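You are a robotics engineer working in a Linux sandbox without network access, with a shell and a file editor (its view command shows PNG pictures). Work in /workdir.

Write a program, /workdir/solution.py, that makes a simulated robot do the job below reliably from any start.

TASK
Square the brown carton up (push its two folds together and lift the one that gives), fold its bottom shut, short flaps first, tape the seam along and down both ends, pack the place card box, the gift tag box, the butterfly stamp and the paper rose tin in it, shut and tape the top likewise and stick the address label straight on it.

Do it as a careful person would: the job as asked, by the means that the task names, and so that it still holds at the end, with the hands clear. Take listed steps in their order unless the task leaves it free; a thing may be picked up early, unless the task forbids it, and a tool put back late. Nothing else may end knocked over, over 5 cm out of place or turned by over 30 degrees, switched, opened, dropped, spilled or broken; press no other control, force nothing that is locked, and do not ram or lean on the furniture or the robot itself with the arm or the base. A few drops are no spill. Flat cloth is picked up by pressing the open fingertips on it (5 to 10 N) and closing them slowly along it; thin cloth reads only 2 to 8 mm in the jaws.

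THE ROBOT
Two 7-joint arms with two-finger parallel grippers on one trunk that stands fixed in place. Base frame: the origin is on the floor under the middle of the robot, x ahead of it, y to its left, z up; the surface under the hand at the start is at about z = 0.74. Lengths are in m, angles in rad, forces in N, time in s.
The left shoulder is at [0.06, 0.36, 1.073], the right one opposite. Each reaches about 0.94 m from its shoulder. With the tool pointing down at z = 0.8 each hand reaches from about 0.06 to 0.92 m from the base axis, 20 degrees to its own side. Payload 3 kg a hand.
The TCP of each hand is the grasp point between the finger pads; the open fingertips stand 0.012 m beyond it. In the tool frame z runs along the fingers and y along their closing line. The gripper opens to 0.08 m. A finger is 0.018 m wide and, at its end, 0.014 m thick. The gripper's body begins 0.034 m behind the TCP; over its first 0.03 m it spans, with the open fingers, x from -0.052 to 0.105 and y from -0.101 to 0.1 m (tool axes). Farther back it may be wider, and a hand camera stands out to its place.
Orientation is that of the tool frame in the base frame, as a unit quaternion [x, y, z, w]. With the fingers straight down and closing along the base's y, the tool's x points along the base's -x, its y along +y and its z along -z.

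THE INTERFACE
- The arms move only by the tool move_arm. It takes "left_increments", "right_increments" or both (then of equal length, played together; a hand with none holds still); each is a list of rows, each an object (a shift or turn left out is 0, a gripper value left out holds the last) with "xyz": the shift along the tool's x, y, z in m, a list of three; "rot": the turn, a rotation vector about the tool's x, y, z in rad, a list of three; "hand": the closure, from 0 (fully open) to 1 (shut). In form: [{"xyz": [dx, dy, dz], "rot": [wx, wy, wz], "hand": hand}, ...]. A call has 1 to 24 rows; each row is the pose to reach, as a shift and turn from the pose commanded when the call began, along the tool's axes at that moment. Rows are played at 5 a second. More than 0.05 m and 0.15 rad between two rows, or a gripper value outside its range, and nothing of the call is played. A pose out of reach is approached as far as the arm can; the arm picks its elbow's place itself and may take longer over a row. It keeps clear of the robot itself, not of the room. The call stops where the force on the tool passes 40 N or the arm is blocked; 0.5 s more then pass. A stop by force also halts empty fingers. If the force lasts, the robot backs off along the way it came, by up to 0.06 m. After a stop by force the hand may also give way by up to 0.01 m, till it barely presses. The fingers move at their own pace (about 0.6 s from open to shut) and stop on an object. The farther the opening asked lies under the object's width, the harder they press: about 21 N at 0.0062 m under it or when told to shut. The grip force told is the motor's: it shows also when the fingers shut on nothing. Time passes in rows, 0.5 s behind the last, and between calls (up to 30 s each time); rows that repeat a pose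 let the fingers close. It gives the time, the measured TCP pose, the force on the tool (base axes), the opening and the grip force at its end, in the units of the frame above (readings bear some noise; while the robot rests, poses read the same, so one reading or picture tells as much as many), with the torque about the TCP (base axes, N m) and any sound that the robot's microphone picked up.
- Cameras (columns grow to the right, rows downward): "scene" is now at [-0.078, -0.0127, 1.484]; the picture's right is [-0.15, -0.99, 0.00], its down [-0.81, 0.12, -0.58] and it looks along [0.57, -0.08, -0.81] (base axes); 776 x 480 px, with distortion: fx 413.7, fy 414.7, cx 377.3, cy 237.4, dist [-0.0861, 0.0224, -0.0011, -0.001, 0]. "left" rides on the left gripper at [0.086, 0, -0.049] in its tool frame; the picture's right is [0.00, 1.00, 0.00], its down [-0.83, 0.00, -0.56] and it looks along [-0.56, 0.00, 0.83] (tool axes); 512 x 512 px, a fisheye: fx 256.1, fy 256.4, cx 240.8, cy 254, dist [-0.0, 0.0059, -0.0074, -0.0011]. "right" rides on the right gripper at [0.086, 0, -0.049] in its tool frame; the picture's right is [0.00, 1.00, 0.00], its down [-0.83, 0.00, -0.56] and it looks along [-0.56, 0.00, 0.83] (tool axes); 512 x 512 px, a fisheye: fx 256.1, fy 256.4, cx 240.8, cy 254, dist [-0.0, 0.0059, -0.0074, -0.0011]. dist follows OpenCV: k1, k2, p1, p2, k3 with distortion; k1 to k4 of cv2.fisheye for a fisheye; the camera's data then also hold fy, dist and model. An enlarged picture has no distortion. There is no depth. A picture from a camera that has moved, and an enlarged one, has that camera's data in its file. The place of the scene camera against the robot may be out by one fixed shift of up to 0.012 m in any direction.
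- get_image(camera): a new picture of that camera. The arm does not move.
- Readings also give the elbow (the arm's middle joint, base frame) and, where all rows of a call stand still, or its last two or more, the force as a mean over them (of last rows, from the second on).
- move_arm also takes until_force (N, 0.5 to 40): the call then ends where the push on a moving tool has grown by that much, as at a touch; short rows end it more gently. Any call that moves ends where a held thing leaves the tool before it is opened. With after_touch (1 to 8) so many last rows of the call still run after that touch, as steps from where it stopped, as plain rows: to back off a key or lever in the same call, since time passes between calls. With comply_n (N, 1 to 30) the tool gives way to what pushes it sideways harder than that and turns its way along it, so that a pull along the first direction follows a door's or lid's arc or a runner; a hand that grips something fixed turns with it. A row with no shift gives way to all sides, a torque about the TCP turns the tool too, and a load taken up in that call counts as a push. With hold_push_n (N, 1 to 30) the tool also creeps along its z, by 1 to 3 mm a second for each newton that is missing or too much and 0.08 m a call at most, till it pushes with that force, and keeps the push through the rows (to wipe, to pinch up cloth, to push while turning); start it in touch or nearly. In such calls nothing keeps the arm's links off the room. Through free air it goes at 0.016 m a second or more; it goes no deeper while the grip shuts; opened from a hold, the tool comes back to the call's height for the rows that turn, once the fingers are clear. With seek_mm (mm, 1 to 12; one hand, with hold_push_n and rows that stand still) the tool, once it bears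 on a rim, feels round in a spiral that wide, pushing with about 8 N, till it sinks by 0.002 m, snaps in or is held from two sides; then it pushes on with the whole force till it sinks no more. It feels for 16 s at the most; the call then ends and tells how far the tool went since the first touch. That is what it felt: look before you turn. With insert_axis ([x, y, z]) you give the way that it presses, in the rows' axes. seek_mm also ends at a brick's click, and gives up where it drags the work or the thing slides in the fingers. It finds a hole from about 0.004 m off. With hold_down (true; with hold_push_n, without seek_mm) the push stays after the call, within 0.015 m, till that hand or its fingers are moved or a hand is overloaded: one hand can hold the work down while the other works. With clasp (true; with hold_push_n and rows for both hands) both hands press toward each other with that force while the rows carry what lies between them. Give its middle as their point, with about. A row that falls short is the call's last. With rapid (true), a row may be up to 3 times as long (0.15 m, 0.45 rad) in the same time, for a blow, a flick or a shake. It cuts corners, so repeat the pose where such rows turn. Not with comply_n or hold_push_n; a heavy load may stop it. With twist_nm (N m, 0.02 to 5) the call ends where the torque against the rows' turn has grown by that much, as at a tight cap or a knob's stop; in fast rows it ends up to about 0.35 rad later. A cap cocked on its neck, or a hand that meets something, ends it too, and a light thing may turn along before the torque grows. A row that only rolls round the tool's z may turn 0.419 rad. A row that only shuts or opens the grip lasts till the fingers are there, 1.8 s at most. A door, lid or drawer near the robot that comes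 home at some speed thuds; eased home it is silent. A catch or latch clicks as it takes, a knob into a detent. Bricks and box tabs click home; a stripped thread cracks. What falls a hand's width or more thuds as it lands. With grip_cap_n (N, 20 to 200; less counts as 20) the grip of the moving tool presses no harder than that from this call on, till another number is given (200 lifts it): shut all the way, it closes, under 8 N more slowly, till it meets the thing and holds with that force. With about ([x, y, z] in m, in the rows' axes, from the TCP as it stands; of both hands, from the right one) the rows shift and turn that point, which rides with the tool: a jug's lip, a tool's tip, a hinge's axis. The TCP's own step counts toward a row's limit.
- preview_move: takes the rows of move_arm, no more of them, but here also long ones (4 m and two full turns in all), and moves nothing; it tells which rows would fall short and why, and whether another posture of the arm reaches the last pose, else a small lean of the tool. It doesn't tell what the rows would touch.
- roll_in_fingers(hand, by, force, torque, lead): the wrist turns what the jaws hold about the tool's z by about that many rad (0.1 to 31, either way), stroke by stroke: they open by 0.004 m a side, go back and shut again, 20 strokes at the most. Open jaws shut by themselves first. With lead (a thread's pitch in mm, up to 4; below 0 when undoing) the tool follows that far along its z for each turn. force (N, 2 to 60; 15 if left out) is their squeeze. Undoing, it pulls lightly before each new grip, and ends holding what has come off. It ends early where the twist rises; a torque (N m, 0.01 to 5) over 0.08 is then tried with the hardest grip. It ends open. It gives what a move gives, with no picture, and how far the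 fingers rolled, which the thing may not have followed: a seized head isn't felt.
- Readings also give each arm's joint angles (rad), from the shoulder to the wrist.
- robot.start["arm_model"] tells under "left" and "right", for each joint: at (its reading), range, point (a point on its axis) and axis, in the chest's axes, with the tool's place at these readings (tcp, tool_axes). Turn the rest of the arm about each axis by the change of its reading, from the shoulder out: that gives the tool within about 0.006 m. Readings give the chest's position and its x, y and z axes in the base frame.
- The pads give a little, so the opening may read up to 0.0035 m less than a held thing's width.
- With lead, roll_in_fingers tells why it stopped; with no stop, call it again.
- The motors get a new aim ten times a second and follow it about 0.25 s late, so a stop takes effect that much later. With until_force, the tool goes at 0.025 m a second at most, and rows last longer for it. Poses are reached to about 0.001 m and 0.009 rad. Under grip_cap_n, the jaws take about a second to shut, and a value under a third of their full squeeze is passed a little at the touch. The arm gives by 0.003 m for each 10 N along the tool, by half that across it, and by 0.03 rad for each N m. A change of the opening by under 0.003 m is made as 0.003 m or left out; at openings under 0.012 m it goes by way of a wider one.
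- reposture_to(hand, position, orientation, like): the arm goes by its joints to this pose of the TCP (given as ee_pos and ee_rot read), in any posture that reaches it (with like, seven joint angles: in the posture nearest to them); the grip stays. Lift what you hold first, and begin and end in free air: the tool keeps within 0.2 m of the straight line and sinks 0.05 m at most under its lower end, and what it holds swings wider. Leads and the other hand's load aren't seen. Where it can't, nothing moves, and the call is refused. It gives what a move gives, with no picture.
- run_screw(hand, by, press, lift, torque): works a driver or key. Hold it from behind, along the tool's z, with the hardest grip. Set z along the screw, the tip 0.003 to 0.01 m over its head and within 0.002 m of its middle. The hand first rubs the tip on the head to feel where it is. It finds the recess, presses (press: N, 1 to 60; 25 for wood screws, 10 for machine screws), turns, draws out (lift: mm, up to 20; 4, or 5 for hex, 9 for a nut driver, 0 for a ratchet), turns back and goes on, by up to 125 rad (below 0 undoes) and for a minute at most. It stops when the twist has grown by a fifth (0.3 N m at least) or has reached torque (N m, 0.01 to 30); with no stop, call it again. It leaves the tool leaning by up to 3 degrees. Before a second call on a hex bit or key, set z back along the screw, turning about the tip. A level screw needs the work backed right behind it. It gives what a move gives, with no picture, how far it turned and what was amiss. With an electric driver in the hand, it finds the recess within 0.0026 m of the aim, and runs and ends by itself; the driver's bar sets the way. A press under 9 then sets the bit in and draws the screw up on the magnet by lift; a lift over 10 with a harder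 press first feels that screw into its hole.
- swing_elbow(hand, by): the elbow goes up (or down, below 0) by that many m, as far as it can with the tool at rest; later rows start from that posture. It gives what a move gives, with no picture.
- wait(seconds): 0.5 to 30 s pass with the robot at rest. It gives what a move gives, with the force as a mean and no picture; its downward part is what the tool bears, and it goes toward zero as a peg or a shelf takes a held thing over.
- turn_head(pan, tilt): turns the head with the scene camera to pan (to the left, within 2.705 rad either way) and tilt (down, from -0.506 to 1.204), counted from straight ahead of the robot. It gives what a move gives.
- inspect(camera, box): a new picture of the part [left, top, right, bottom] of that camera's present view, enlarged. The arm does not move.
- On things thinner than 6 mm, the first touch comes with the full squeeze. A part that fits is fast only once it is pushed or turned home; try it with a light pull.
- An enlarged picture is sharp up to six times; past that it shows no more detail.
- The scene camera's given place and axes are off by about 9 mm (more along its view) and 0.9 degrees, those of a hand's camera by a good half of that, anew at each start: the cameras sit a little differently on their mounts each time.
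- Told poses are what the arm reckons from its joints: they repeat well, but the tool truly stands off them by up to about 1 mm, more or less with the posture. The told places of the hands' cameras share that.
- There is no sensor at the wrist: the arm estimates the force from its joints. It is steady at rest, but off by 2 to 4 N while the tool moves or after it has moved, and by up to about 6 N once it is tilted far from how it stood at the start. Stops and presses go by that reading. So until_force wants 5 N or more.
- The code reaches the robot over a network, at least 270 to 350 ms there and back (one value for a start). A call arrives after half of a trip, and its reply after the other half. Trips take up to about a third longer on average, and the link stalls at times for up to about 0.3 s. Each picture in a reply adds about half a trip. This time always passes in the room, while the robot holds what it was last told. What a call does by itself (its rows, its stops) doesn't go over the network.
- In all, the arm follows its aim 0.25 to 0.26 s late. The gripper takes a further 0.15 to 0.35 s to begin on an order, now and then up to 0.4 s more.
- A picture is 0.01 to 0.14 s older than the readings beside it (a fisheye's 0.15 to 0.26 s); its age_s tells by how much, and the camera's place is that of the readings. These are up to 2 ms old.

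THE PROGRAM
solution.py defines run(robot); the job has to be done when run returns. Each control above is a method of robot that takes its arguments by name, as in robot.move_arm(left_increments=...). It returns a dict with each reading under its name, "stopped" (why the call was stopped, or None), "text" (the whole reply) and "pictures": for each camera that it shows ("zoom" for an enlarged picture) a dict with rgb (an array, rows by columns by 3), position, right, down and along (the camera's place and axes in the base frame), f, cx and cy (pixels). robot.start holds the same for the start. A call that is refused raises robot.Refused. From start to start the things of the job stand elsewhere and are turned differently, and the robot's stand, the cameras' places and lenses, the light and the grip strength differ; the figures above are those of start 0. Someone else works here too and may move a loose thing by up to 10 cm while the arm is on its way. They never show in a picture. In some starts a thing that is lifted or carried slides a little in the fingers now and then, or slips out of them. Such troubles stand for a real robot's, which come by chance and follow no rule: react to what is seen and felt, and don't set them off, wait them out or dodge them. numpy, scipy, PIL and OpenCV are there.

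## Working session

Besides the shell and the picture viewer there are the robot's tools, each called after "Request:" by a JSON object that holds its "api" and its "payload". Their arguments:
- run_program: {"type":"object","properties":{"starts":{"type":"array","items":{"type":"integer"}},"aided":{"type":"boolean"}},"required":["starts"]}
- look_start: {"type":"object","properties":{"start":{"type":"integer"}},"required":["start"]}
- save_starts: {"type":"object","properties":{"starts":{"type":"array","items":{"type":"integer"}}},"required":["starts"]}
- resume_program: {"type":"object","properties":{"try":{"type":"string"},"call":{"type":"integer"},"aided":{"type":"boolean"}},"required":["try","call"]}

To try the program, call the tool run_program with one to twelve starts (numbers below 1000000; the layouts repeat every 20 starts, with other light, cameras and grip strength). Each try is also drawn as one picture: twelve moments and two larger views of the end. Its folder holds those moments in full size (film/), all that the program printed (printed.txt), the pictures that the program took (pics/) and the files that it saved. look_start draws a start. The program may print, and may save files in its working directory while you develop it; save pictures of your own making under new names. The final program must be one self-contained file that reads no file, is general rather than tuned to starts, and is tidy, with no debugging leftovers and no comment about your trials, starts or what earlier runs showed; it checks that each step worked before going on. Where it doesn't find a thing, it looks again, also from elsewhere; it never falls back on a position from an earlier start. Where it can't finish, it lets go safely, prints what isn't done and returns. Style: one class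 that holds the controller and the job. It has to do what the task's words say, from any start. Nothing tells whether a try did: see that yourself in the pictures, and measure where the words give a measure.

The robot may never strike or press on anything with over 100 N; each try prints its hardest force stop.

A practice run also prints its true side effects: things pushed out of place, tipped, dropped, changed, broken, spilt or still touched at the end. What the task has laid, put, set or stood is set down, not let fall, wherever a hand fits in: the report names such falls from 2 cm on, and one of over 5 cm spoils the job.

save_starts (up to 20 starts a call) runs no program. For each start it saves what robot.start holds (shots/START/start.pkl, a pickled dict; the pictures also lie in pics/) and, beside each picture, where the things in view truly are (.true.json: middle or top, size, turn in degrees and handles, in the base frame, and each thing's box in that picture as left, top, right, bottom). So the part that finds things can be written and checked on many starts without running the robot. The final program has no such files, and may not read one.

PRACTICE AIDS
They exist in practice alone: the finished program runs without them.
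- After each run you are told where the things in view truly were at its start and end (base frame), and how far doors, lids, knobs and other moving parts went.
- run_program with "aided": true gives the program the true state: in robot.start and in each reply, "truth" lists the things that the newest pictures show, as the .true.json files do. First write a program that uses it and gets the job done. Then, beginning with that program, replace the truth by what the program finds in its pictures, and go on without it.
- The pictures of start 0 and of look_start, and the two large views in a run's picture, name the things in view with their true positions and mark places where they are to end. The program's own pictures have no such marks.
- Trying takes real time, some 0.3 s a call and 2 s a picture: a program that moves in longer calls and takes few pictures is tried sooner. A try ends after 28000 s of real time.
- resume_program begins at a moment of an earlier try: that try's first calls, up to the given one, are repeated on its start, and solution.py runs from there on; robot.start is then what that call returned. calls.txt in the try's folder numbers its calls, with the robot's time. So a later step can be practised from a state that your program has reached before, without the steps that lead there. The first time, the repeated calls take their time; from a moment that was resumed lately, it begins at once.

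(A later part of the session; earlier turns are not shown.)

View /workdir/runs/153_start360/film.png

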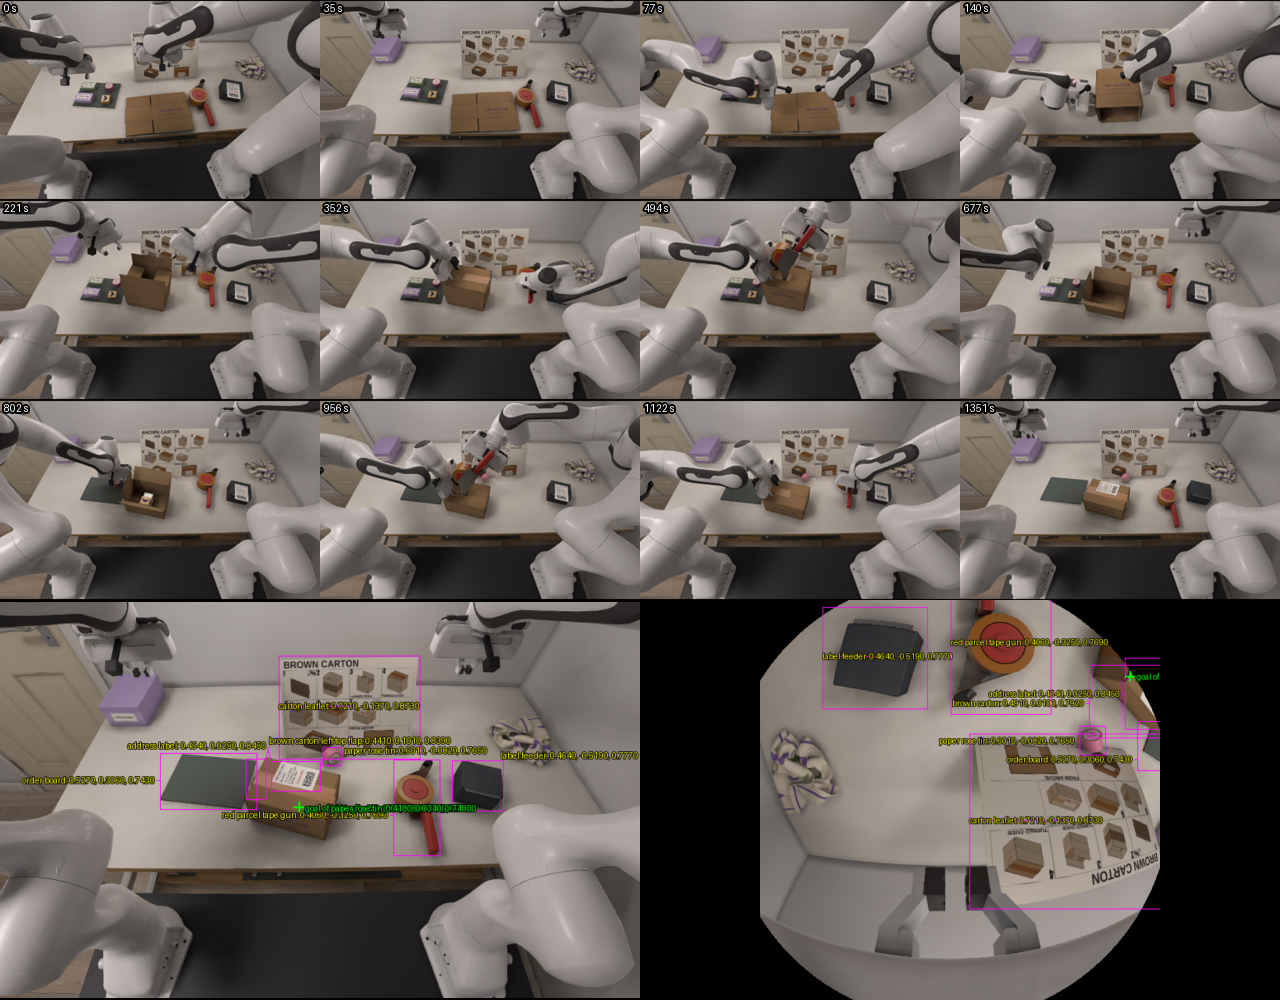

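```bash
cd /workdir && P=runs/153_start360/pics; python3 tools/mont.py /tmp/m.png 3 0.62 $P/401_zoom.png $P/408_left.png $P/412_left.png $P/421_scene.png $P/423_left.png $P/427_zoom.png; cat src/10_move.py; cat src/25_room.py
```

```text
class CartonPacker:
    def __init__(self, robot):
        self.robot = robot
        self.state = dict(robot.start)
        self.arms = robot.start['arm_model']
        self.aim = {hand: self.pose(hand) for hand in SIDE}
        self.places = {}
        self.whites = {}
        self.mounts = {camera: (np.zeros(3), Rotation.identity()) for camera in ('scene', *SIDE)}
        self.opened = False  # whether the flat carton has been bent open
        self.shapes = []  # those that the carton may have by now
        self.outsets = {hand: self.joints(hand) for hand in SIDE}  # the postures in which the last steps began
        self.jams = []  # outsets from which a hand fell short in the present action
        self.held = {}  # what each hand carries or holds down
        self.stray = None  # what has slipped out of a hand and is not found yet
        self.scene = None
        self.wall = None  # the y at which the table ends at the wall on the right
        self.gun_home = self.gun_left = None  # where the gun belongs, and where the hand last left it
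        self.lowering = None  # the steps that lay the gun down when it hangs from the hand

    # ------------------------------------------------------------------ moving

    def call(self, control, **arguments):
        try:
            reply = getattr(self.robot, control)(**arguments)
        except self.robot.Refused as refusal:
            raise RuntimeError(f'{control} was refused: {refusal}') from refusal
        self.state.update(reply)
        return reply

    def pose(self, hand):
        return np.array(self.state[f'{hand}_ee_pos']), Rotation.from_quat(self.state[f'{hand}_ee_rot'])

    def force(self, hand):
        return np.array(self.state[f'{hand}_force'])

    def gap(self, hand):
        return self.state[f'{hand}_finger_gap']

    def joints(self, hand):
        return np.array([self.state[f'{hand}_joint angles']])

    def arrived(self, hand):
        """Whether the hand is at its aim, allowing for how far the arm gives under load."""
        (point, attitude), (aim, aimed) = self.pose(hand), self.aim[hand]
        return (np.linalg.norm(point - aim) < 0.006 + np.linalg.norm(self.force(hand)) / 2200
                and (attitude.inv() * aimed).magnitude() < 0.08)

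    def increments(self, hands, steps, **closure):
        """Steps as the robot takes them: from the present aim and along the tool's axes."""
        rows = {}
        for hand in hands:
            origin, back = self.aim[hand][0], self.aim[hand][1].inv()
            rows[f'{hand}_increments'] = [
                {'xyz': back.apply(step[hand][0] - origin).tolist(), 'rot': (back * step[hand][1]).as_rotvec().tolist(),
                 **closure} for step in steps if hand in step]
        return rows

    def move(self, *steps, pace=0.045, gap=None, dwell=0, roughly=False, **options):
        """Goes through the steps in straight lines, pace m a row.

        Returns False if until_force ended it or if, going roughly, a hand fell short."""
        hands = [hand for hand in SIDE if any(hand in step for step in steps)]
        rows = rows_through({hand: self.aim[hand] for hand in hands}, steps, pace)
        rows += rows[-1:] * dwell
        closure = {} if gap is None else {'hand': 1 - gap / 0.08}
        for first in range(0, len(rows), 24):
            batch = rows[first:first + 24]
            stopped = self.call('move_arm', **self.increments(hands, batch, **closure), **options)['stopped'] or ''
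            self.aim.update(batch[-1])
            short = [hand for hand in hands if not self.arrived(hand)]
            if stopped or short:
                self.aim.update({hand: self.pose(hand) for hand in SIDE if hand in hands or f'{hand} hand' in stopped})
            self.check_loads(stopped)
            if 'left the tool' in stopped:  # it was only brushed, not carried
                row = int(re.search(r'row (\d+)', stopped)[1])
                return self.move(*rows[first + row - 1:], pace=pace, gap=gap, roughly=roughly, **options)
            if 'until_force' in options if stopped else short and roughly:
                return False
            if stopped or short:
                self.jams += [(hand, self.outsets[hand]) for hand in short]
                raise RuntimeError(stopped or f'the {short[0]} hand fell short of its pose')
        return True

    def check_loads(self, stopped):
        """Raises if the gun or one of the goods has slipped in or out of a hand, and notes where that was."""
        widths = {'gun': HANDLE, **{name: size[1] for name, size in GOODS.items()}}
        for hand, name in list(self.held.items()):
            gone = 'left the tool' in stopped and f'{hand} hand' in stopped
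            if name == 'gun' and self.gap(hand) > HANDLE + 0.006:
                self.held[hand] = 'wedged gun'
                raise RuntimeError('the gun has slipped askew in the fingers')
            if name in widths and (gone or self.gap(hand) < widths[name] - 0.008):
                self.lose(hand, name)
                raise RuntimeError(f'the {name} slipped out of the {hand} hand')

    def lose(self, hand, name):
        del self.held[hand]
        self.stray, self.lowering = name, None
        self.places[name] = np.append(self.pose(hand)[0][:2], (TABLE, 0))

    def shift(self, hands, by, **options):
        return self.move(shifted({hand: self.aim[hand] for hand in hands}, by), **options)

    def grip(self, hand, gap, **options):
        self.move({hand: self.aim[hand]}, gap=gap, dwell=3, **options)

    def press(self, hand, direction, force, most):
        """Goes on along a direction until the hand is pushed back with that force or the work gives way.

        Tells how far it went."""
        free, gone, given = self.force(hand), 0.0, 0.0
        while (missing := force - (free - self.force(hand)) @ direction) > 0 and given < 0.0025:
            if gone > most:
                raise RuntimeError(f'the {hand} hand found nothing to press on')
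            stride = np.clip(missing / 2200, 0.0008, 0.003)
            self.shift([hand], stride * direction)
            gone, given = gone + stride, given + stride * (missing < force / 2)
        return gone

    def repose(self, hand, pose, like):
        """Goes through free air by the joints, into the posture nearest to the given one. Tells whether it can."""
        try:
            reply = self.robot.reposture_to(hand=hand, position=pose[0].tolist(),
                                            orientation=pose[1].as_quat().tolist(), like=list(like))
        except self.robot.Refused:
            return False
        self.state.update(reply)
        self.aim[hand] = self.pose(hand)
        self.check_loads(reply['stopped'] or '')
        if reply['stopped']:
            raise RuntimeError(reply['stopped'])
        return True

    def repose_by_halves(self, hand, pose, like):
        """Goes into a posture by way of the one halfway there, unless the tool sinks or swings far for that."""
        halfway, ends = (self.joints(hand) + like) / 2, np.array([self.aim[hand][0], pose[0]])
        _, _, (point,), attitude = self.chain(hand, halfway)
        return (point[2] > ends[:, 2].min() - 0.02 and np.linalg.norm(point - ends.mean(0)) < 0.25
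                and self.repose(hand, (point, attitude[0]), halfway[0]) and self.repose(hand, pose, like))

    def chain(self, hand, joints):
        """For rows of joint angles: a point on each joint's axis, the axes, the TCP and the tool's attitude."""
        arm, spin, shift, points, axes = self.arms[hand], np.eye(3), np.array(self.state['chest position']), [], []
        for point, axis, angles in zip(arm['point'], arm['axis'], (joints - arm['at']).T):
            points.append(shift + spin @ point)
            axes.append(spin @ unit(axis))
            spin = spin @ Rotation.from_rotvec(np.outer(angles, unit(axis))).as_matrix()
            shift = points[-1] - spin @ point
        return points, axes, shift + spin @ arm['tcp'], Rotation.from_matrix(spin @ np.transpose(arm['tool_axes']))

    def toward(self, hand, joints, pose):
        """Brings rows of joint angles nearer to a pose by the least change, as the robot does.

        Also tells what leeway each had: at the joints' limits, to keep the elbow up and out of view, to keep the
        arm off the wall on its right, between the bulges of its forearm and its shoulder, and, for taping, to keep
        the shoulder from turning over."""
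        (points, axes, tcp, attitude), side = self.chain(hand, joints), SIDE[hand]
        miss = np.c_[pose[0] - tcp, (pose[1] * attitude.inv()).as_rotvec()]
        slopes = np.stack([np.hstack(np.broadcast_arrays(np.cross(axis, tcp - point), axis))
                           for point, axis in zip(points, axes)], 1)
        change = (slopes @ np.linalg.solve(slopes.swapaxes(1, 2) @ slopes + 1e-4 * np.eye(6), miss[..., None]))[..., 0]
        (low, high), elbow = np.transpose(self.arms[hand]['range']), points[3]
        forearm = points[5] + axes[4] * ((elbow - points[5]) * axes[4]).sum(1, keepdims=True)
        bulges = np.min([np.linalg.norm(points[5] - side * 0.09 * axes[5] - points[1] + out * axes[1], axis=1)
                         for out in (-0.075, 0.075)], axis=0)
        leeway = np.c_[joints - low, high - joints, 3 * (side * elbow[:, 1] - 0.15), 3 * (elbow[:, 2] - 1),
                       6 * (np.minimum(elbow[:, 1] - 0.015, forearm[:, 1]) - self.wall - 0.01), 6 * (bulges - 0.13),
                       joints[:, 1] + (0.6 if self.held.get('left') == 'flaps' else 9),
                       1 - 20 * np.linalg.norm(miss, axis=1)]
        return joints + change / np.maximum(np.abs(change).max(1, keepdims=True) / 0.5, 1), leeway

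    def strain(self, hand, joints, pose, steps):
        """How near the arm comes to its limits on its way from a pose through the steps, for each posture to start in.

        Each limit that it reaches counts as 1; those that it passes count more, and so does a jam from that posture.
        As the arm may swing its elbow a little otherwise, the postures on either side count too."""
        jammed = sum(np.abs(joints - outset).max(1) < 0.5 for other, outset in self.jams if other == hand)
        least, joints = np.inf, np.vstack([joints + swing * np.eye(7)[2] for swing in (-0.2, 0, 0.2)])
        for row in rows_through({hand: pose}, steps):
            joints, leeway = self.toward(hand, self.toward(hand, joints, row[hand])[0], row[hand])
            least = np.minimum(least, leeway)
        strain = (np.exp(-np.maximum(least, 0) / LEEWAY) - np.minimum(least, 0) / LEEWAY).sum(1)
        return np.average(np.minimum(strain, 12).reshape(3, -1), axis=0, weights=(1, 4, 1)) + 2 * jammed

    def prepare(self, hand, pose, steps, most=np.inf):
        """Goes to a pose in another posture if the arm has too little leeway to take the steps from there as it is.

        No joint turns by more than most for that."""
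        self.outsets[hand] = self.joints(hand)
        as_it_is = self.strain(hand, self.joints(hand), self.aim[hand], [{hand: pose}, *steps])[0]
        if as_it_is < 0.2:
            return
        low, high = np.clip(np.transpose(self.arms[hand]['range']), self.joints(hand) - most, self.joints(hand) + most)
        postures = np.random.default_rng(0).uniform(low, high, (400, 7))
        for _ in range(25):
            postures, leeway = self.toward(hand, np.clip(postures, low, high), pose)
        postures = postures[(leeway.min(1) > 0) & (leeway[:, -1] > 0.9)]
        if not len(postures):
            return
        strain = self.strain(hand, postures, pose, [{hand: pose}, *steps])
        strain += 0.02 * np.abs(postures - self.joints(hand)).sum(1) + (postures[:, 1] < -0.6)  # shoulder turned over
        better = []
        while strain.min() < as_it_is - 0.05:
            better.append(postures[strain.argmin()])
            strain[np.abs(postures - better[-1]).max(1) < 0.5] = np.inf
        if (any(self.repose(hand, pose, posture) for posture in better)
                or as_it_is > 2.5 and any(self.repose_by_halves(hand, pose, posture) for posture in better)):
            self.outsets[hand] = self.joints(hand)

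    def carry(self, hand, *steps):
        """Takes a load through the steps, if need be with the elbow swung or from higher up in another posture."""
        self.prepare(hand, self.aim[hand], steps, most=0.8)
        if self.strain(hand, self.joints(hand), self.aim[hand], steps)[0] > 2.5:
            self.rise([hand], 1.15)
            self.prepare(hand, overhead(steps[0], 1.15)[hand], steps)
        self.move(steps[0], *steps)

    def rise(self, hands, height=1.05):
        low = {hand: self.aim[hand] for hand in hands if self.aim[hand][0][2] < height - 0.005}
        if low and not self.move(overhead(low, height), roughly=True):
            if min(self.aim[hand][0][2] for hand in low) < height - 0.06:
                raise RuntimeError('a hand cannot be raised')

    def rest(self, hands=tuple(SIDE)):
        """Takes the hands that hold at most the label up and aside, out of the scene camera's view of the work."""
        hands = [hand for hand in hands if self.held.get(hand) in (None, 'label')]
        if not hands:
            return
        homes = {hand: (np.array([0.6, 0.4 * SIDE[hand], 1.08]), DOWN) for hand in hands}
        raised = overhead({hand: self.aim[hand] for hand in hands}, 1.08)
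        parted = {hand: (point + SIDE[hand] * np.clip(0.25 - SIDE[hand] * point[1], 0, 0.1) * Y, attitude)
                  for hand, (point, attitude) in raised.items()}
        self.move(raised, raised, parted, roughly=True)
        for hand in hands:
            if self.aim[hand][0][2] < 1.0:
                self.move(overhead({hand: self.aim[hand]}, 1.08), roughly=True)
            far = np.abs(self.joints(hand) - AT_REST).max() > 0.6
            if far and not self.repose(hand, homes[hand], AT_REST):
                self.move({hand: (homes[hand][0], self.aim[hand][1])}, roughly=True)
                if not self.repose(hand, homes[hand], AT_REST):
                    self.repose_by_halves(hand, homes[hand], AT_REST)
        self.move(homes)

    # ------------------------------------------------------------------ finding room

    @staticmethod
    def swept(steps, balls=HAND):
        """The balls that the hands fill in these steps."""
        return np.vstack([np.c_[point + attitude.apply(balls[:, :3]), balls[:, 3]]
                          for step in steps for point, attitude in step.values()])

    @staticmethod
    def beads(outline):
        return np.c_[outline[:, :3], np.zeros(len(outline))]

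    def around_carton(self):
        return (BULK.keys() & self.places.keys()) - {'flat carton', 'carton', 'site', 'table edge'}

    def clearance(self, balls, places, there, blocks):
        """How far balls that are put at each of the places stay from blocks: 0.03 at most, below 0 if they overlap."""
        if len(places) > BATCH:
            return np.concatenate([self.clearance(balls, places[first:first + BATCH], there, blocks)
                                   for first in range(0, len(places), BATCH)])
        least = np.full(len(places), 0.03)
        origins = (places[:, 0] - there[0] + 1j * (places[:, 1] - there[1])) * np.exp(-1j * np.radians(there[3]))
        spins = np.exp(1j * np.radians(places[:, 3] - there[3]))
        for x0, x1, y0, y1, height in blocks:
            over = np.maximum(places[0, 2] + balls[:, 2] - there[2] - height, 0)
            low = over - balls[:, 3] < 0.03
            if low.any():
                points = origins[:, None] + spins[:, None] * (balls[low, 0] + 1j * balls[low, 1])
                x, y = np.maximum(x0 - points.real, points.real - x1), np.maximum(y0 - points.imag, points.imag - y1)
                outside = np.sqrt(np.maximum(x, 0) ** 2 + np.maximum(y, 0) ** 2 + over[low] ** 2)
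                away = np.where(outside > 0, outside, np.maximum(x, y))
                least = np.minimum(least, (away - balls[low, 3]).min(1))
        return least

    def room(self, balls, places, names):
        """How far balls of a thing's frame stay from the named things, with that thing at each of the places."""
        return np.min([self.clearance(balls, places, self.places[name.replace('open ', '')], BULK[name])
                       for name in names], axis=0)

    def room_to_grip(self, step, opening, places, names):
        """The room that the hand has to take a step with its fingers that far open."""
        fingertips = [(x, y * (opening / 2 + 0.007), 0.005, 0.007) for x in (-0.004, 0.004) for y in (-1, 1)]
        return self.room(self.swept([step, backed(step, 0.04)], np.vstack([HAND, fingertips])), places, names)

    def on_board(self, places):
        """How far the places are in from the board's edge."""
        return -self.room(UNDERFOOT, places, ['board'])

    def room_left(self, name, places, balls):
        """How far balls of the base frame stay from a thing if that is put at each of the places."""
        origins = -np.exp(-1j * np.radians(places[:, 3])) * (places[:, 0] + 1j * places[:, 1])
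        return self.clearance(balls, np.c_[origins.real, origins.imag, -places[:, 2:]], np.zeros(4), BULK[name])

    def room_to_slide(self, outline, start, places, names):
        """The room that an outline has at each of the places, and on its straight way there."""
        return np.min([self.room(self.beads(outline), start + share * (places - start), names) + leeway
                       for share, leeway in ((0.33, 0.008), (0.67, 0.008), (1, 0.002))], axis=0)

    @staticmethod
    def cramp(steps, places, least):
        """By how much a wrist comes nearer to its shoulder than least, or too far, in the steps at each place."""
        origins, spins = places[:, 0] + 1j * places[:, 1], np.exp(1j * np.radians(places[:, 3]))
        spans = [np.abs(origins + spins * complex(*(point + attitude.apply(WRIST))[:2])
                        - complex(SHOULDER[0], SIDE[hand] * SHOULDER[1]))
                 for step in steps for hand, (point, attitude) in step.items()]
        return np.maximum(least - np.min(spans, axis=0), 0) + np.maximum(np.max(spans, axis=0) - REACH, 0)

    @staticmethod
    def roomiest(places, room, strain):
        """The place with the most room for the least strain. The last few millimetres of room count most."""
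        return places[np.argmax(np.minimum(room, 0.02) + 4 * np.minimum(room - 0.008, 0) - strain)]

    @staticmethod
    def grid(place, x, y, yaw):
        """All places that lie off a place by one of the offsets each in x, y and yaw."""
        return place + np.stack(np.meshgrid(x, y, 0, yaw), -1).reshape(-1, 4)
```

View /tmp/m.png

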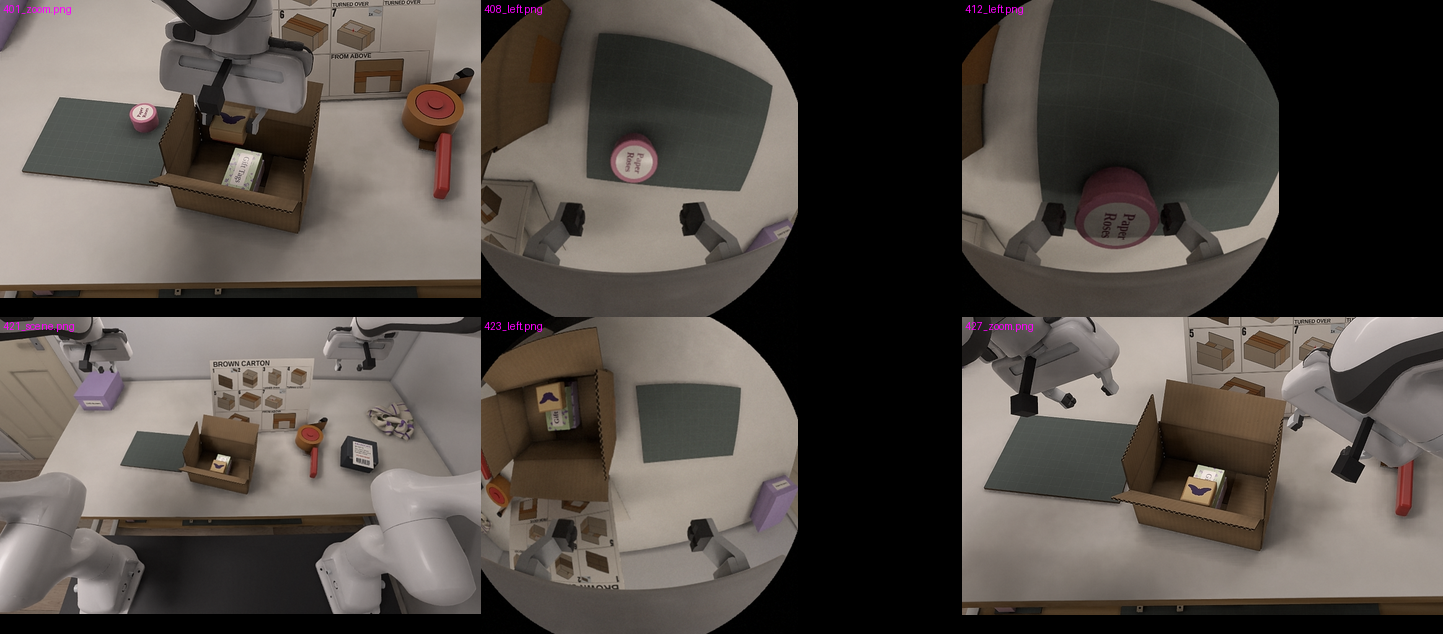

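```bash
cd /workdir && sed -n 235,300p src/00_head.py && cat src/40_carton.py && sed -n '355,385p' runs/153_start360/calls.txt | tr '\n' ';'
```

```text
SPARE = 0.016  # how much wider than that the fingers open

# The same for one that has landed on its edge or on its end.
UPSET = {f'{how} {name}': size for name, (a, b, c) in GOODS.items()
         for how, size in (('tipped', (a, c, b)), ('upended', (b, c, a))) if how == 'tipped' or a > b}
LOOKS.update({name: (LOOKS[name.split(' ', 1)[1]][0], block(-a / 2, a / 2, -b / 2, b / 2, c - 0.003, c - 0.005))
              for name, (a, b, c) in UPSET.items()})
SEARCH.update({name: (90, 0.22) for name in UPSET})

# How each is packed: the hand's pitch, where it grips along the thing, and the thing's x and z in the carton.
# The hand fits in on the middle line only, and the short flaps swing in beside it, so the things are stacked.
STOWAGE = {'place card box': (30, 0.014, -0.012, 0.003), 'gift tag box': (25, 0, -0.012, 0.035),
           'butterfly stamp': (25, 0, -0.04, 0.063), 'paper rose tin': (10, 0, 0.016, 0.063)}

# How the carton is clasped for each quarter turn: its extent (x from, x to, z from, z to) about the middle of its
# walls, the point (x, z) on the end walls that is held, and the roll of the hands at the start.
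STAND_UP = ((-0.127, 0.127, -0.078, 0.078), (-0.018, 0.045), -45)
LAY_DOWN = ((-0.078, 0.078, -0.127, 0.053), (-0.045, 0.018), -45)
SET_UPRIGHT = ((-0.127, 0.053, -0.078, 0.078), (-0.052, 0.046), -90)
# The hand's tilt and grasp point, in the gun's frame, at which the palm keeps the heavy nose from sinking.
GUN_HELD = (34.2, (0.057, 0, 0.0378))
GUN_SPAN = 0.31  # how far from its shoulder the wrist has to be for that
HANDLE = 0.022
HANG = 40  # how far from plumb the pads' friction holds a gun that hangs by its butt
ROLLER, NOSE, BUTT = np.array([(0.2357, -0.0314, 0.029), (0.247, 0, 0), (-0.045, 0, 0.029)])
# The label's place in the carton's frame: along the seam, in the middle of the front flap, by then the far one.
LABEL_PLACE = np.array([0.038, 0, UPRIGHT + LID - FEEDER, 90])

# The joint angles at rest, from the shoulder out, and the leeway at a limit over which its strain falls to a third.
AT_REST = (-1.58, 0.59, 1.7, 2.04, -0.62, 1.26, 0.37)
LEEWAY = 0.1

# The room that things take, as blocks (x from, x to, y from, y to, height) in their own frames.
BULK = {
    'gun': [(-0.063, 0.08, -0.012, 0.012, 0.044), (0.075, 0.179, 0.004, 0.048, 0.058),
            (0.09, 0.164, -0.012, 0.064, 0.058), (0.105, 0.149, -0.026, 0.078, 0.058),
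            (0.16, 0.247, -0.044, 0.0, 0.056)],
    'flat carton': [(-0.127, 0.127, -0.26, 0.11, 0.012)],
    'carton': [(-FLANK, FLANK, -END, END, 0.22)],
    'open carton': [(-0.13, 0.13, -0.108, 0.108, 0.157), (-FLANK, FLANK, -0.117, 0.117, 0.177)],
    'site': [(-x, x, -y, y, 0) for x, y in ((0.137, 0.05), (0.1, 0.1), (0.05, 0.137))],
    'feeder': [(-0.057, 0.079, -0.06, 0.06, 0.077)],
    'board': [(-0.095, 0.095, -0.13, 0.13, BOARD)],
    'table edge': [(-1, 0, -1, 1, 0)],
    'leaflet': [(0.014 * k, 0.2, -0.21, 0.21, 0.033 * (k + 1)) for k in range(8)],
    **{name: [(-a / 2, a / 2, -b / 2, b / 2, c)] for name, (a, b, c) in GOODS.items()},
}
GUN_FOOT = np.vstack([block(*part[:4], 0, count=3) for part in BULK['gun']])
UNDERFOOT = np.array([(0, 0, -0.01, 0)])  # a point below a thing's middle, which lies inside whatever it stands on
# What may have to be dragged: the outline on which it slides, the point that is pressed, and blocks that rise above it.
DRAGGED = {'gun': (GUN_FOOT, (0.12, 0, 0.058)), 'upturned gun': (GUN_FOOT[:, :3] * (1, -1, 1), (0.12, 0, 0.058)),
           'tipped gun': (block(-0.05, 0.11, -0.028, 0.028, 0), (0, 0, 0.104), (0.045, 0.11, -0.12, 0.12, 0.175)),
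           **{name: (outline[:, :3] * (1, 1, 0), outline[:, :3].mean(0))
              for name, (_, outline, *_) in LOOKS.items() if name.endswith(tuple(GOODS))}}
# The hand and the wrist as balls (x, y, z, radius) in the tool frame.
HAND = np.array([(0, y, 0, 0.012) for y in (-0.025, 0.025)]
                + [(0, y, z, 0.026) for y in (-0.08, -0.04, 0, 0.04, 0.08) for z in (-0.057, -0.084)]
                + [(-0.036, 0, -0.055, 0.018), (0.09, 0, -0.065, 0.023)]
                + [(0, y, -0.128, 0.028) for y in (-0.075, -0.05, 0.05, 0.075)]
                + [(0, 0, -z, 0.045) for z in (0.13, 0.17, 0.21, 0.25)])


    # ------------------------------------------------------------------ squaring up and turning over

    def play(self, place, *steps, **options):
        return self.move(*course(place, steps), **options)

    def hover(self, place, step, height, gap, onward=()):
        """Comes down to some way above a step, in a posture in which the arms can take it and the onward ones."""
        goal = placed(place, shifted(step, height * Z))
        aloft = max([1.05] + [TABLE + corners[:, 2].max() + 0.11 for corners in self.shapes])
        above = overhead(goal, aloft)
        self.rise(goal, aloft)
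        for hand in goal:
            steps = [other for other in (goal, placed(place, step), *onward) if hand in other]
            self.prepare(hand, above[hand], [*steps, overhead(steps[-1])])
        self.move(above, above, goal, gap=gap)

    def approach(self, name, step, height, gap, onward=()):
        """Hovers over a thing and looks whether it is still there; if not, finds it anew and comes again."""
        hidden = False
        for _ in range(4):
            place = self.places[name]
            self.hover(place, step, height, gap, onward)
            shows = self.see(name, self.look('scene', place), shown=0.5)
            if apart(self.places[name], place) < 0.014 and (shows or hidden):
                self.places[name] = place
                return place
            self.rest()
            self.places[name] = place
            hidden = apart(self.find(name), place) < 0.014
        raise RuntimeError(f'the {name} does not stay in one place')

    def squaring_place(self, things, tolerance=0.0):
        """Where the hands have most room and reach to square the carton up, and that room.

        It is the carton's own place if that nearly does."""
        place = self.places['flat carton']
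        places = self.grid(place, np.arange(-10, 11) * 0.01, np.arange(-16, 17) * 0.005, np.arange(-9, 10) * 5)
        hands = self.swept(self.squaring())
        whole, walls = block(*BULK['flat carton'][0][:4], 0, count=10), block(-0.07, 0.07, -0.26, 0.11, 0, count=3)
        room = np.min([self.room(hands, places, things), self.room_to_slide(whole, place, places, things),
                       self.room(self.beads(walls), places, ['table edge'])], axis=0)
        strain = (np.maximum(np.abs(places[:, 3] - 4) - 14, 0) / 500
                  + np.maximum(np.abs(places[:, 0] - 0.51) - 0.09, 0) / 4
                  + self.cramp([shifted(self.clasp(STAND_UP, 0, 0.03), -0.08 * Y)], places, 0.36) / 4)
        way = apart(places, place)
        merit = np.minimum(room, 0.013) - strain - 0.03 * way
        best = way.argmin() if merit[way.argmin()] > merit.max() - tolerance else merit.argmax()
        return places[best], room[best]

    def make_room(self):
        """Slides the gun aside if it is too near the carton for the one hand or too near the shoulder for the other."""
        things = self.around_carton()
        cramp = self.cramp([self.at_gun(*GUN_HELD)], self.places['gun'][None], GUN_SPAN)
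        if self.squaring_place(things)[1] < 0.003 or cramp > 0.03:
            work = self.swept(course(self.squaring_place(things - {'gun'})[0], self.squaring()))
            self.slide_gun(lambda: self.gun_stand([self.at_gun(*GUN_HELD)], 'flat carton', work=work))

    def slide_flat(self, tolerance):
        """Slides the flat carton to where it is best squared up."""
        for _ in range(3):
            place, goal = self.places['flat carton'], self.squaring_place(self.around_carton(), tolerance)[0]
            if apart(goal, place) == 0:
                return
            there = self.approach('flat carton', self.on_flat(0.0125), 0.07, 0, [placed(goal, self.on_flat(0.0085))])
            if apart(there, place) == 0:
                self.play(place, self.on_flat(0.017), pace=0.02)
                self.play(place, self.on_flat(0.0085), pace=0.003)
                self.play(goal, self.on_flat(0.0085), pace=0.005)
                self.shift(SIDE, 0.02 * Z, pace=0.01)
                self.rest()
                self.places['flat carton'], tolerance = goal, 0.008
                self.find('flat carton')

    def squeeze(self, place):
        """How hard the two hands press toward each other."""
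        return (self.force('left') - self.force('right')) @ heading(place[3] + 90) / 2

    def flatten(self):
        """Presses a carton that has sprung back half open flat again, following its top round the creases."""
        steps = [shifted({'right': self.at_folds(angle, 0, 0)['right']}, (0, 0.13, 0.0037))
                 for angle in range(72, -1, -12)]
        place = self.places['flat carton']
        self.hover(place, steps[0], 0.03, 0, course(place, steps))
        if not self.play(place, *steps, pace=0.005, dwell=20, until_force=22):
            raise RuntimeError('the carton does not go flat again')
        self.shift(['right'], 0.05 * Z, pace=0.01)
        self.rest()
        self.find('flat carton')

    def reach_folds(self, gape):
        """Brings the fingertips down beside the two folds of the flat carton, and tells its place."""
        for attempt in range(4):
            self.slide_flat(0.008 if attempt else 0.003)
            place, steps = self.places['flat carton'], self.raising(gape)
            onward = course(place, steps + self.overbending())
            if apart(self.approach('flat carton', steps[0], 0.07, 0.048, onward), place) == 0:
                self.play(place, shifted(steps[0], 0.015 * Z), pace=0.03)
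                self.play(place, steps[0], pace=0.004)
                return place
        raise RuntimeError('the flat carton does not stay in one place')

    def open_folds(self, most):
        """Pushes the folds together and lifts the right one, lower each time until the fingertips catch its crease.

        most is the angle by which the carton may gape."""
        place = self.reach_folds(most)
        free = self.squeeze(place)
        for gape in np.arange(most, 1, -0.3):
            steps = self.raising(gape)
            self.play(place, steps[1], pace=0.005)
            self.play(place, *steps[2:4], pace=0.005)
            if self.squeeze(place) - free > 7:
                self.opened = True
                self.play(place, *steps[4:6], pace=0.005)
                if self.squeeze(place) - free < 13:
                    return place
                self.play(place, *steps[4::-1], pace=0.005)
                break
            again = shifted({'right': self.raising(gape - 0.3)[0]['right']}, -0.007 * Y)
            self.play(place, shifted(again, 0.02 * Z), again, pace=0.01)
        raise RuntimeError('the right fold does not give')

    def square_up(self):
        """Opens the flat carton and bends its walls on past upright, as the card springs back."""
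        if self.opened:
            self.flatten()
        place, steps = self.open_folds(10 if self.opened else 2.5), self.raising()
        self.play(place, *steps[6:8], pace=0.01)
        before, down_the_wall = self.pose('right')[0], (turn(Z, place[3]) * turn(X, -52)).apply(Y)
        self.shift(['right'], 0.004 * down_the_wall, pace=0.002)
        if (self.pose('right')[0] - before) @ down_the_wall > 0.002:
            raise RuntimeError('the fingertips have slipped off the edge of the wall')
        self.play(place, *steps[8:], pace=0.01)
        left = {'left': steps[-1]['left']}
        self.play(place, shifted(left, (0, 0.02, 0.002)), pace=0.004, until_force=30)  # the fold drops off with a jolt
        self.play(place, shifted(left, (0, 0.04, 0.04)), shifted(left, (0, 0.1, 0.2)))
        self.play(place, *self.overbending()[:6], pace=0.01)
        self.play(place, *self.overbending()[6:], pace=0.01)
        self.shift(['right'], 0.02 * Z, pace=0.006)
        self.shift(['right'], 0.1 * Z - 0.05 * Y, roughly=True)
        self.leave(np.append(spot(place, (0, -0.08, 0)), place[3]), lying(BOTTOM_UP, 87, 83, 79, 75), 0)

    def leave(self, place, shapes, doubt=0.014):
        """Takes the hands away and looks whether the carton has the place and one of the shapes that it should."""
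        self.rest()
        self.places['carton'], self.shapes = place, shapes
        if apart(self.find('carton'), place) < doubt:
            self.places['carton'] = place

    def station(self, mid, *steps):
        """The place with the most room to fold and tape the carton at, and to take these steps too."""
        top = mid + LID
        turning = [placed(np.array([0, 0, 0, yaw]), self.at_corners(diagonal, top - 0.025, 0.02))
                   for diagonal, yaws in ((1, (0, 50, 100)), (-1, (-80, -40, 0))) for yaw in yaws]
        folding = [self.beside_long_flaps(mid + HINGE, SPREAD if mid == UPRIGHT else 0)]
        taping = [self.with_roller(0.113, top, 50), self.with_roller(0.13, top - 0.055, 80)]
        places = self.grid(np.array([0, 0, TABLE, -15]), np.arange(0.4, 0.585, 0.005), np.arange(-0.07, 0.24, 0.005), 0)
        things = self.around_carton()
        room = np.min([self.room(self.swept(turning + folding + list(steps)), places, things),
                       self.room(self.swept(taping), places, things - {'gun'}),
                       self.room(self.beads(disc(0, 0, 0.137, 0, count=48)), places, things),
                       self.room(self.beads(disc(0, 0, 0.118, 0)), places, ['table edge'])], axis=0)
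        if mid == UPRIGHT:
            room = np.min([room] + [self.grasps(name, places)[1].max(0) + 0.004 for name in GOODS], axis=0)
        strain = (0.05 * np.linalg.norm(places[:, :2] - (0.51, 0.05), axis=1)
                  + (self.cramp(turning, places, 0.35) + self.cramp(steps, places, 0.25)) / 4)
        return self.roomiest(places, room, strain)

    def roll_over(self, hold, goal, shapes, angle=90, lift=0.025):
        """Clasps the carton by its end walls, lifts it, rolls it by an angle away from the robot and sets it down."""
        def rolling(start):
            return [placed(start + (goal - start) * share, self.clasp(hold, angle * share, -0.0035, lift))
                    for share in np.linspace(0, 1, 16)]

        leaving = course(goal, [self.clasp(hold, angle, *row) for row in ((0.015, 0), (0.02, 0.06), (0.04, 0.12))])
        place = self.approach('carton', self.clasp(hold, 0, 0.03), 0.06, 0.04, rolling(self.places['carton']) + leaving)
        self.play(place, self.clasp(hold, 0, 0.02), pace=0.012)
        free = self.squeeze(place)
        self.play(place, self.clasp(hold, 0, -0.0035), pace=0.004)
        if self.squeeze(place) - free < 2.5:
            raise RuntimeError('the carton is not between the hands')
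        self.move(rolling(place)[0], pace=0.008)
        self.move(*rolling(place)[1:])
        self.play(goal, self.clasp(hold, angle, -0.0035), pace=0.004)
        for step, pace in zip(leaving, (0.005, 0.03, 0.045)):
            self.move(step, pace=pace)
        self.leave(goal, shapes)

    def fetch(self, mid):
        """Slides the standing carton back if it has been moved off its site and the hands have room at its ends."""
        hold, place, site = ((0, 0, -mid, 0), (0, HINGE), 0), self.places['carton'], self.places['site']
        room = self.room(self.swept([self.clasp(hold, 0, 0.02)]), np.array([place, site]), self.around_carton())
        if apart(place, site) > (0.01 if self.jams else 0.025) and room.min() > 0:
            self.rest()
            self.roll_over(hold, site, self.shapes, 0, 0)

    def stand_up(self):
        gun = self.places['gun']
        self.places['gun'] = self.gun_stand([self.at_gun(*GUN_HELD)])
        self.places['site'] = self.station(BOTTOM_UP, self.clasp(STAND_UP, 90, 0.015), self.clasp(LAY_DOWN, 0, 0.015))
        self.places['gun'] = gun
        self.roll_over(STAND_UP, self.places['site'], standing(BOTTOM_UP, 0, True))

    def lay_down(self):
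        places = self.grid(self.places['carton'], np.arange(-8, 13) * 0.01, np.arange(-8, 9) * 0.01,
                           np.arange(-2, 7) * 5)
        steps = [self.clasp(LAY_DOWN, 90, 0.015), self.clasp(SET_UPRIGHT, 0, 0.015)]
        room = np.min([self.room(self.swept(steps), places, self.around_carton()),
                       self.room(self.beads(block(-0.127, 0.053, -END, END, 0)), places, self.around_carton()),
                       self.room(self.beads(block(-0.06, 0.053, -END, END, 0)), places, ['table edge'])], axis=0)
        strain = (0.06 * np.linalg.norm((places - (0.55, 0.05, TABLE, -5)) * (1, 0.5, 0, 0.003), axis=1)
                  + self.cramp(steps, places, 0.3) / 4)
        self.roll_over(LAY_DOWN, self.roomiest(places, room, strain), lying(LID, 87.5, 90))

    def set_upright(self):
        self.places['site'] = self.station(UPRIGHT, self.clasp(SET_UPRIGHT, 90, 0.015))
        self.roll_over(SET_UPRIGHT, self.places['site'], standing(UPRIGHT, 0, True))

    def turn_on(self, mid, diagonal, yaw, onward):
        """Turns the shut carton to a yaw at its site, between fingers that stand round two opposite corners.

        Its ends are alike, so from then on it counts as being at the onward yaw."""
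        def turning(start):
            return [placed(start + (goal - start) * k / 20, self.at_corners(diagonal, height, 0.0005))
                    for k in range(21)]

        site, height = self.places['site'], mid + LID - 0.025
        goal, clear = site + (0, 0, 0, yaw), self.at_corners(diagonal, height, 0.014)
        place = self.approach('carton', clear, 0.06, 0.05, turning(self.places['carton']))
        self.play(place, clear, pace=0.02)
        self.move(turning(place)[0], pace=0.004)
        for first in (0, 5, 10, 15):
            self.places['carton'] = place + (goal - place) * (first + 2.5) / 20
            self.move(*turning(place)[first + 1:first + 6])
        self.play(goal, clear, pace=0.004)
        self.play(goal, shifted(clear, 0.06 * Z), pace=0.02)
        self.leave(site + (0, 0, 0, onward), self.shapes, 0)

    # ------------------------------------------------------------------ the flaps

    def fold_short_flaps(self, hinge, most):
        """Bends the short flaps right down to the end walls, from where they spring back to about level."""
        steps = [self.at_short_flaps(hinge, angle, np.interp(angle, (0, 90), (0.055, 0.038)),
                                     np.clip(165 - angle, -3, 30))
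                 for angle in (-14, 0, 30, 60, 90, 110, 125, 140, 150, 160, 168, most, most, 160, 140, 120, 100, 80)]
        steps.append(shifted(steps[1], 0.1 * Z))
        place = self.approach('carton', steps[0], 0.09, 0.08, course(self.places['carton'], steps))
        self.play(place, steps[0], pace=0.03)
        for part in (steps[1:8], steps[8:13], steps[13:-1]):
            self.play(place, *part, pace=0.007)
        self.play(place, steps[-1])

    def fold_long_flaps(self, hinge, spread):
        """Folds the long flaps down from how far they lean out. Returns False if they catch on the short ones."""
        start = self.beside_long_flaps(hinge, spread)
        steps = [self.at_long_flaps(hinge, angle, np.interp(angle, (0, 90), (0.052, 0.037)), min(15 + 0.3 * angle, 30))
                 for angle in (0, 15, 30, 45, 60, 75, 90, 100)]
        away = shifted(self.at_long_flaps(hinge, -10, 0.06, 15), 0.05 * Z)
        place = self.approach('carton', start, 0.06, 0.032, course(self.places['carton'], [*steps, away]))
        free = self.play(place, start, *steps[:4], pace=0.006, until_force=18)
        if free:
            self.play(place, *steps[4:], pace=0.006)
            self.play(place, self.at_long_flaps(hinge, 30, 0.06, 24), pace=0.01)
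        self.play(place, away)
        return free

    def fold_flaps(self, mid, spread):
        self.fetch(mid)
        for most in (175, 180, 184):
            self.fold_short_flaps(mid + HINGE, most)
            self.shapes = standing(mid, -spread)
            if self.fold_long_flaps(mid + HINGE, spread):
                return self.leave(self.places['carton'], standing(mid, 42))
        raise RuntimeError('the long flaps catch on the short ones')

    def spread_flaps(self):
        """Bends the long top flaps outward, so that a hand fits in between."""
        self.fetch(UPRIGHT)
        hinge = UPRIGHT + HINGE
        start = self.at_long_flaps(hinge, 14, 0.06, 30, -1)
        bending = [self.at_long_flaps(hinge, angle, 0.06, 30 + angle / 4, -1) for angle in range(0, -91, -15)]
        easing = [self.at_long_flaps(hinge, angle, 0.06, 10, -1) for angle in (-65, -40, -15)]
        place = self.approach('carton', start, 0.08, 0.032, course(self.places['carton'], bending + easing))
        self.play(place, start, pace=0.02)
        self.play(place, *bending, pace=0.007)
        self.play(place, *easing, pace=0.01)
        self.leave(place, standing(UPRIGHT, -SPREAD, True))

355 790.4 s move_arm;356 792.1 s move_arm;357 794.0 s move_arm;358 797.4 s move_arm;359 797.8 s get_image;360 799.3 s move_arm;361 802.0 s move_arm;362 802.4 s get_image;363 804.6 s move_arm;364 806.6 s move_arm;365 808.7 s move_arm;366 810.5 s move_arm;367 812.4 s move_arm;368 814.3 s move_arm;369 816.2 s move_arm;370 818.3 s move_arm;371 818.7 s get_image;372 821.7 s move_arm;373 822.1 s get_image;374 823.7 s move_arm;375 828.4 s reposture_to;376 831.2 s move_arm;377 831.6 s inspect;378 833.8 s move_arm;379 838.9 s move_arm;380 841.1 s move_arm;381 844.5 s move_arm;382 846.9 s move_arm;383 849.0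 s move_arm;384 852.4 s reposture_to;385 855.5 s move_arm;
```

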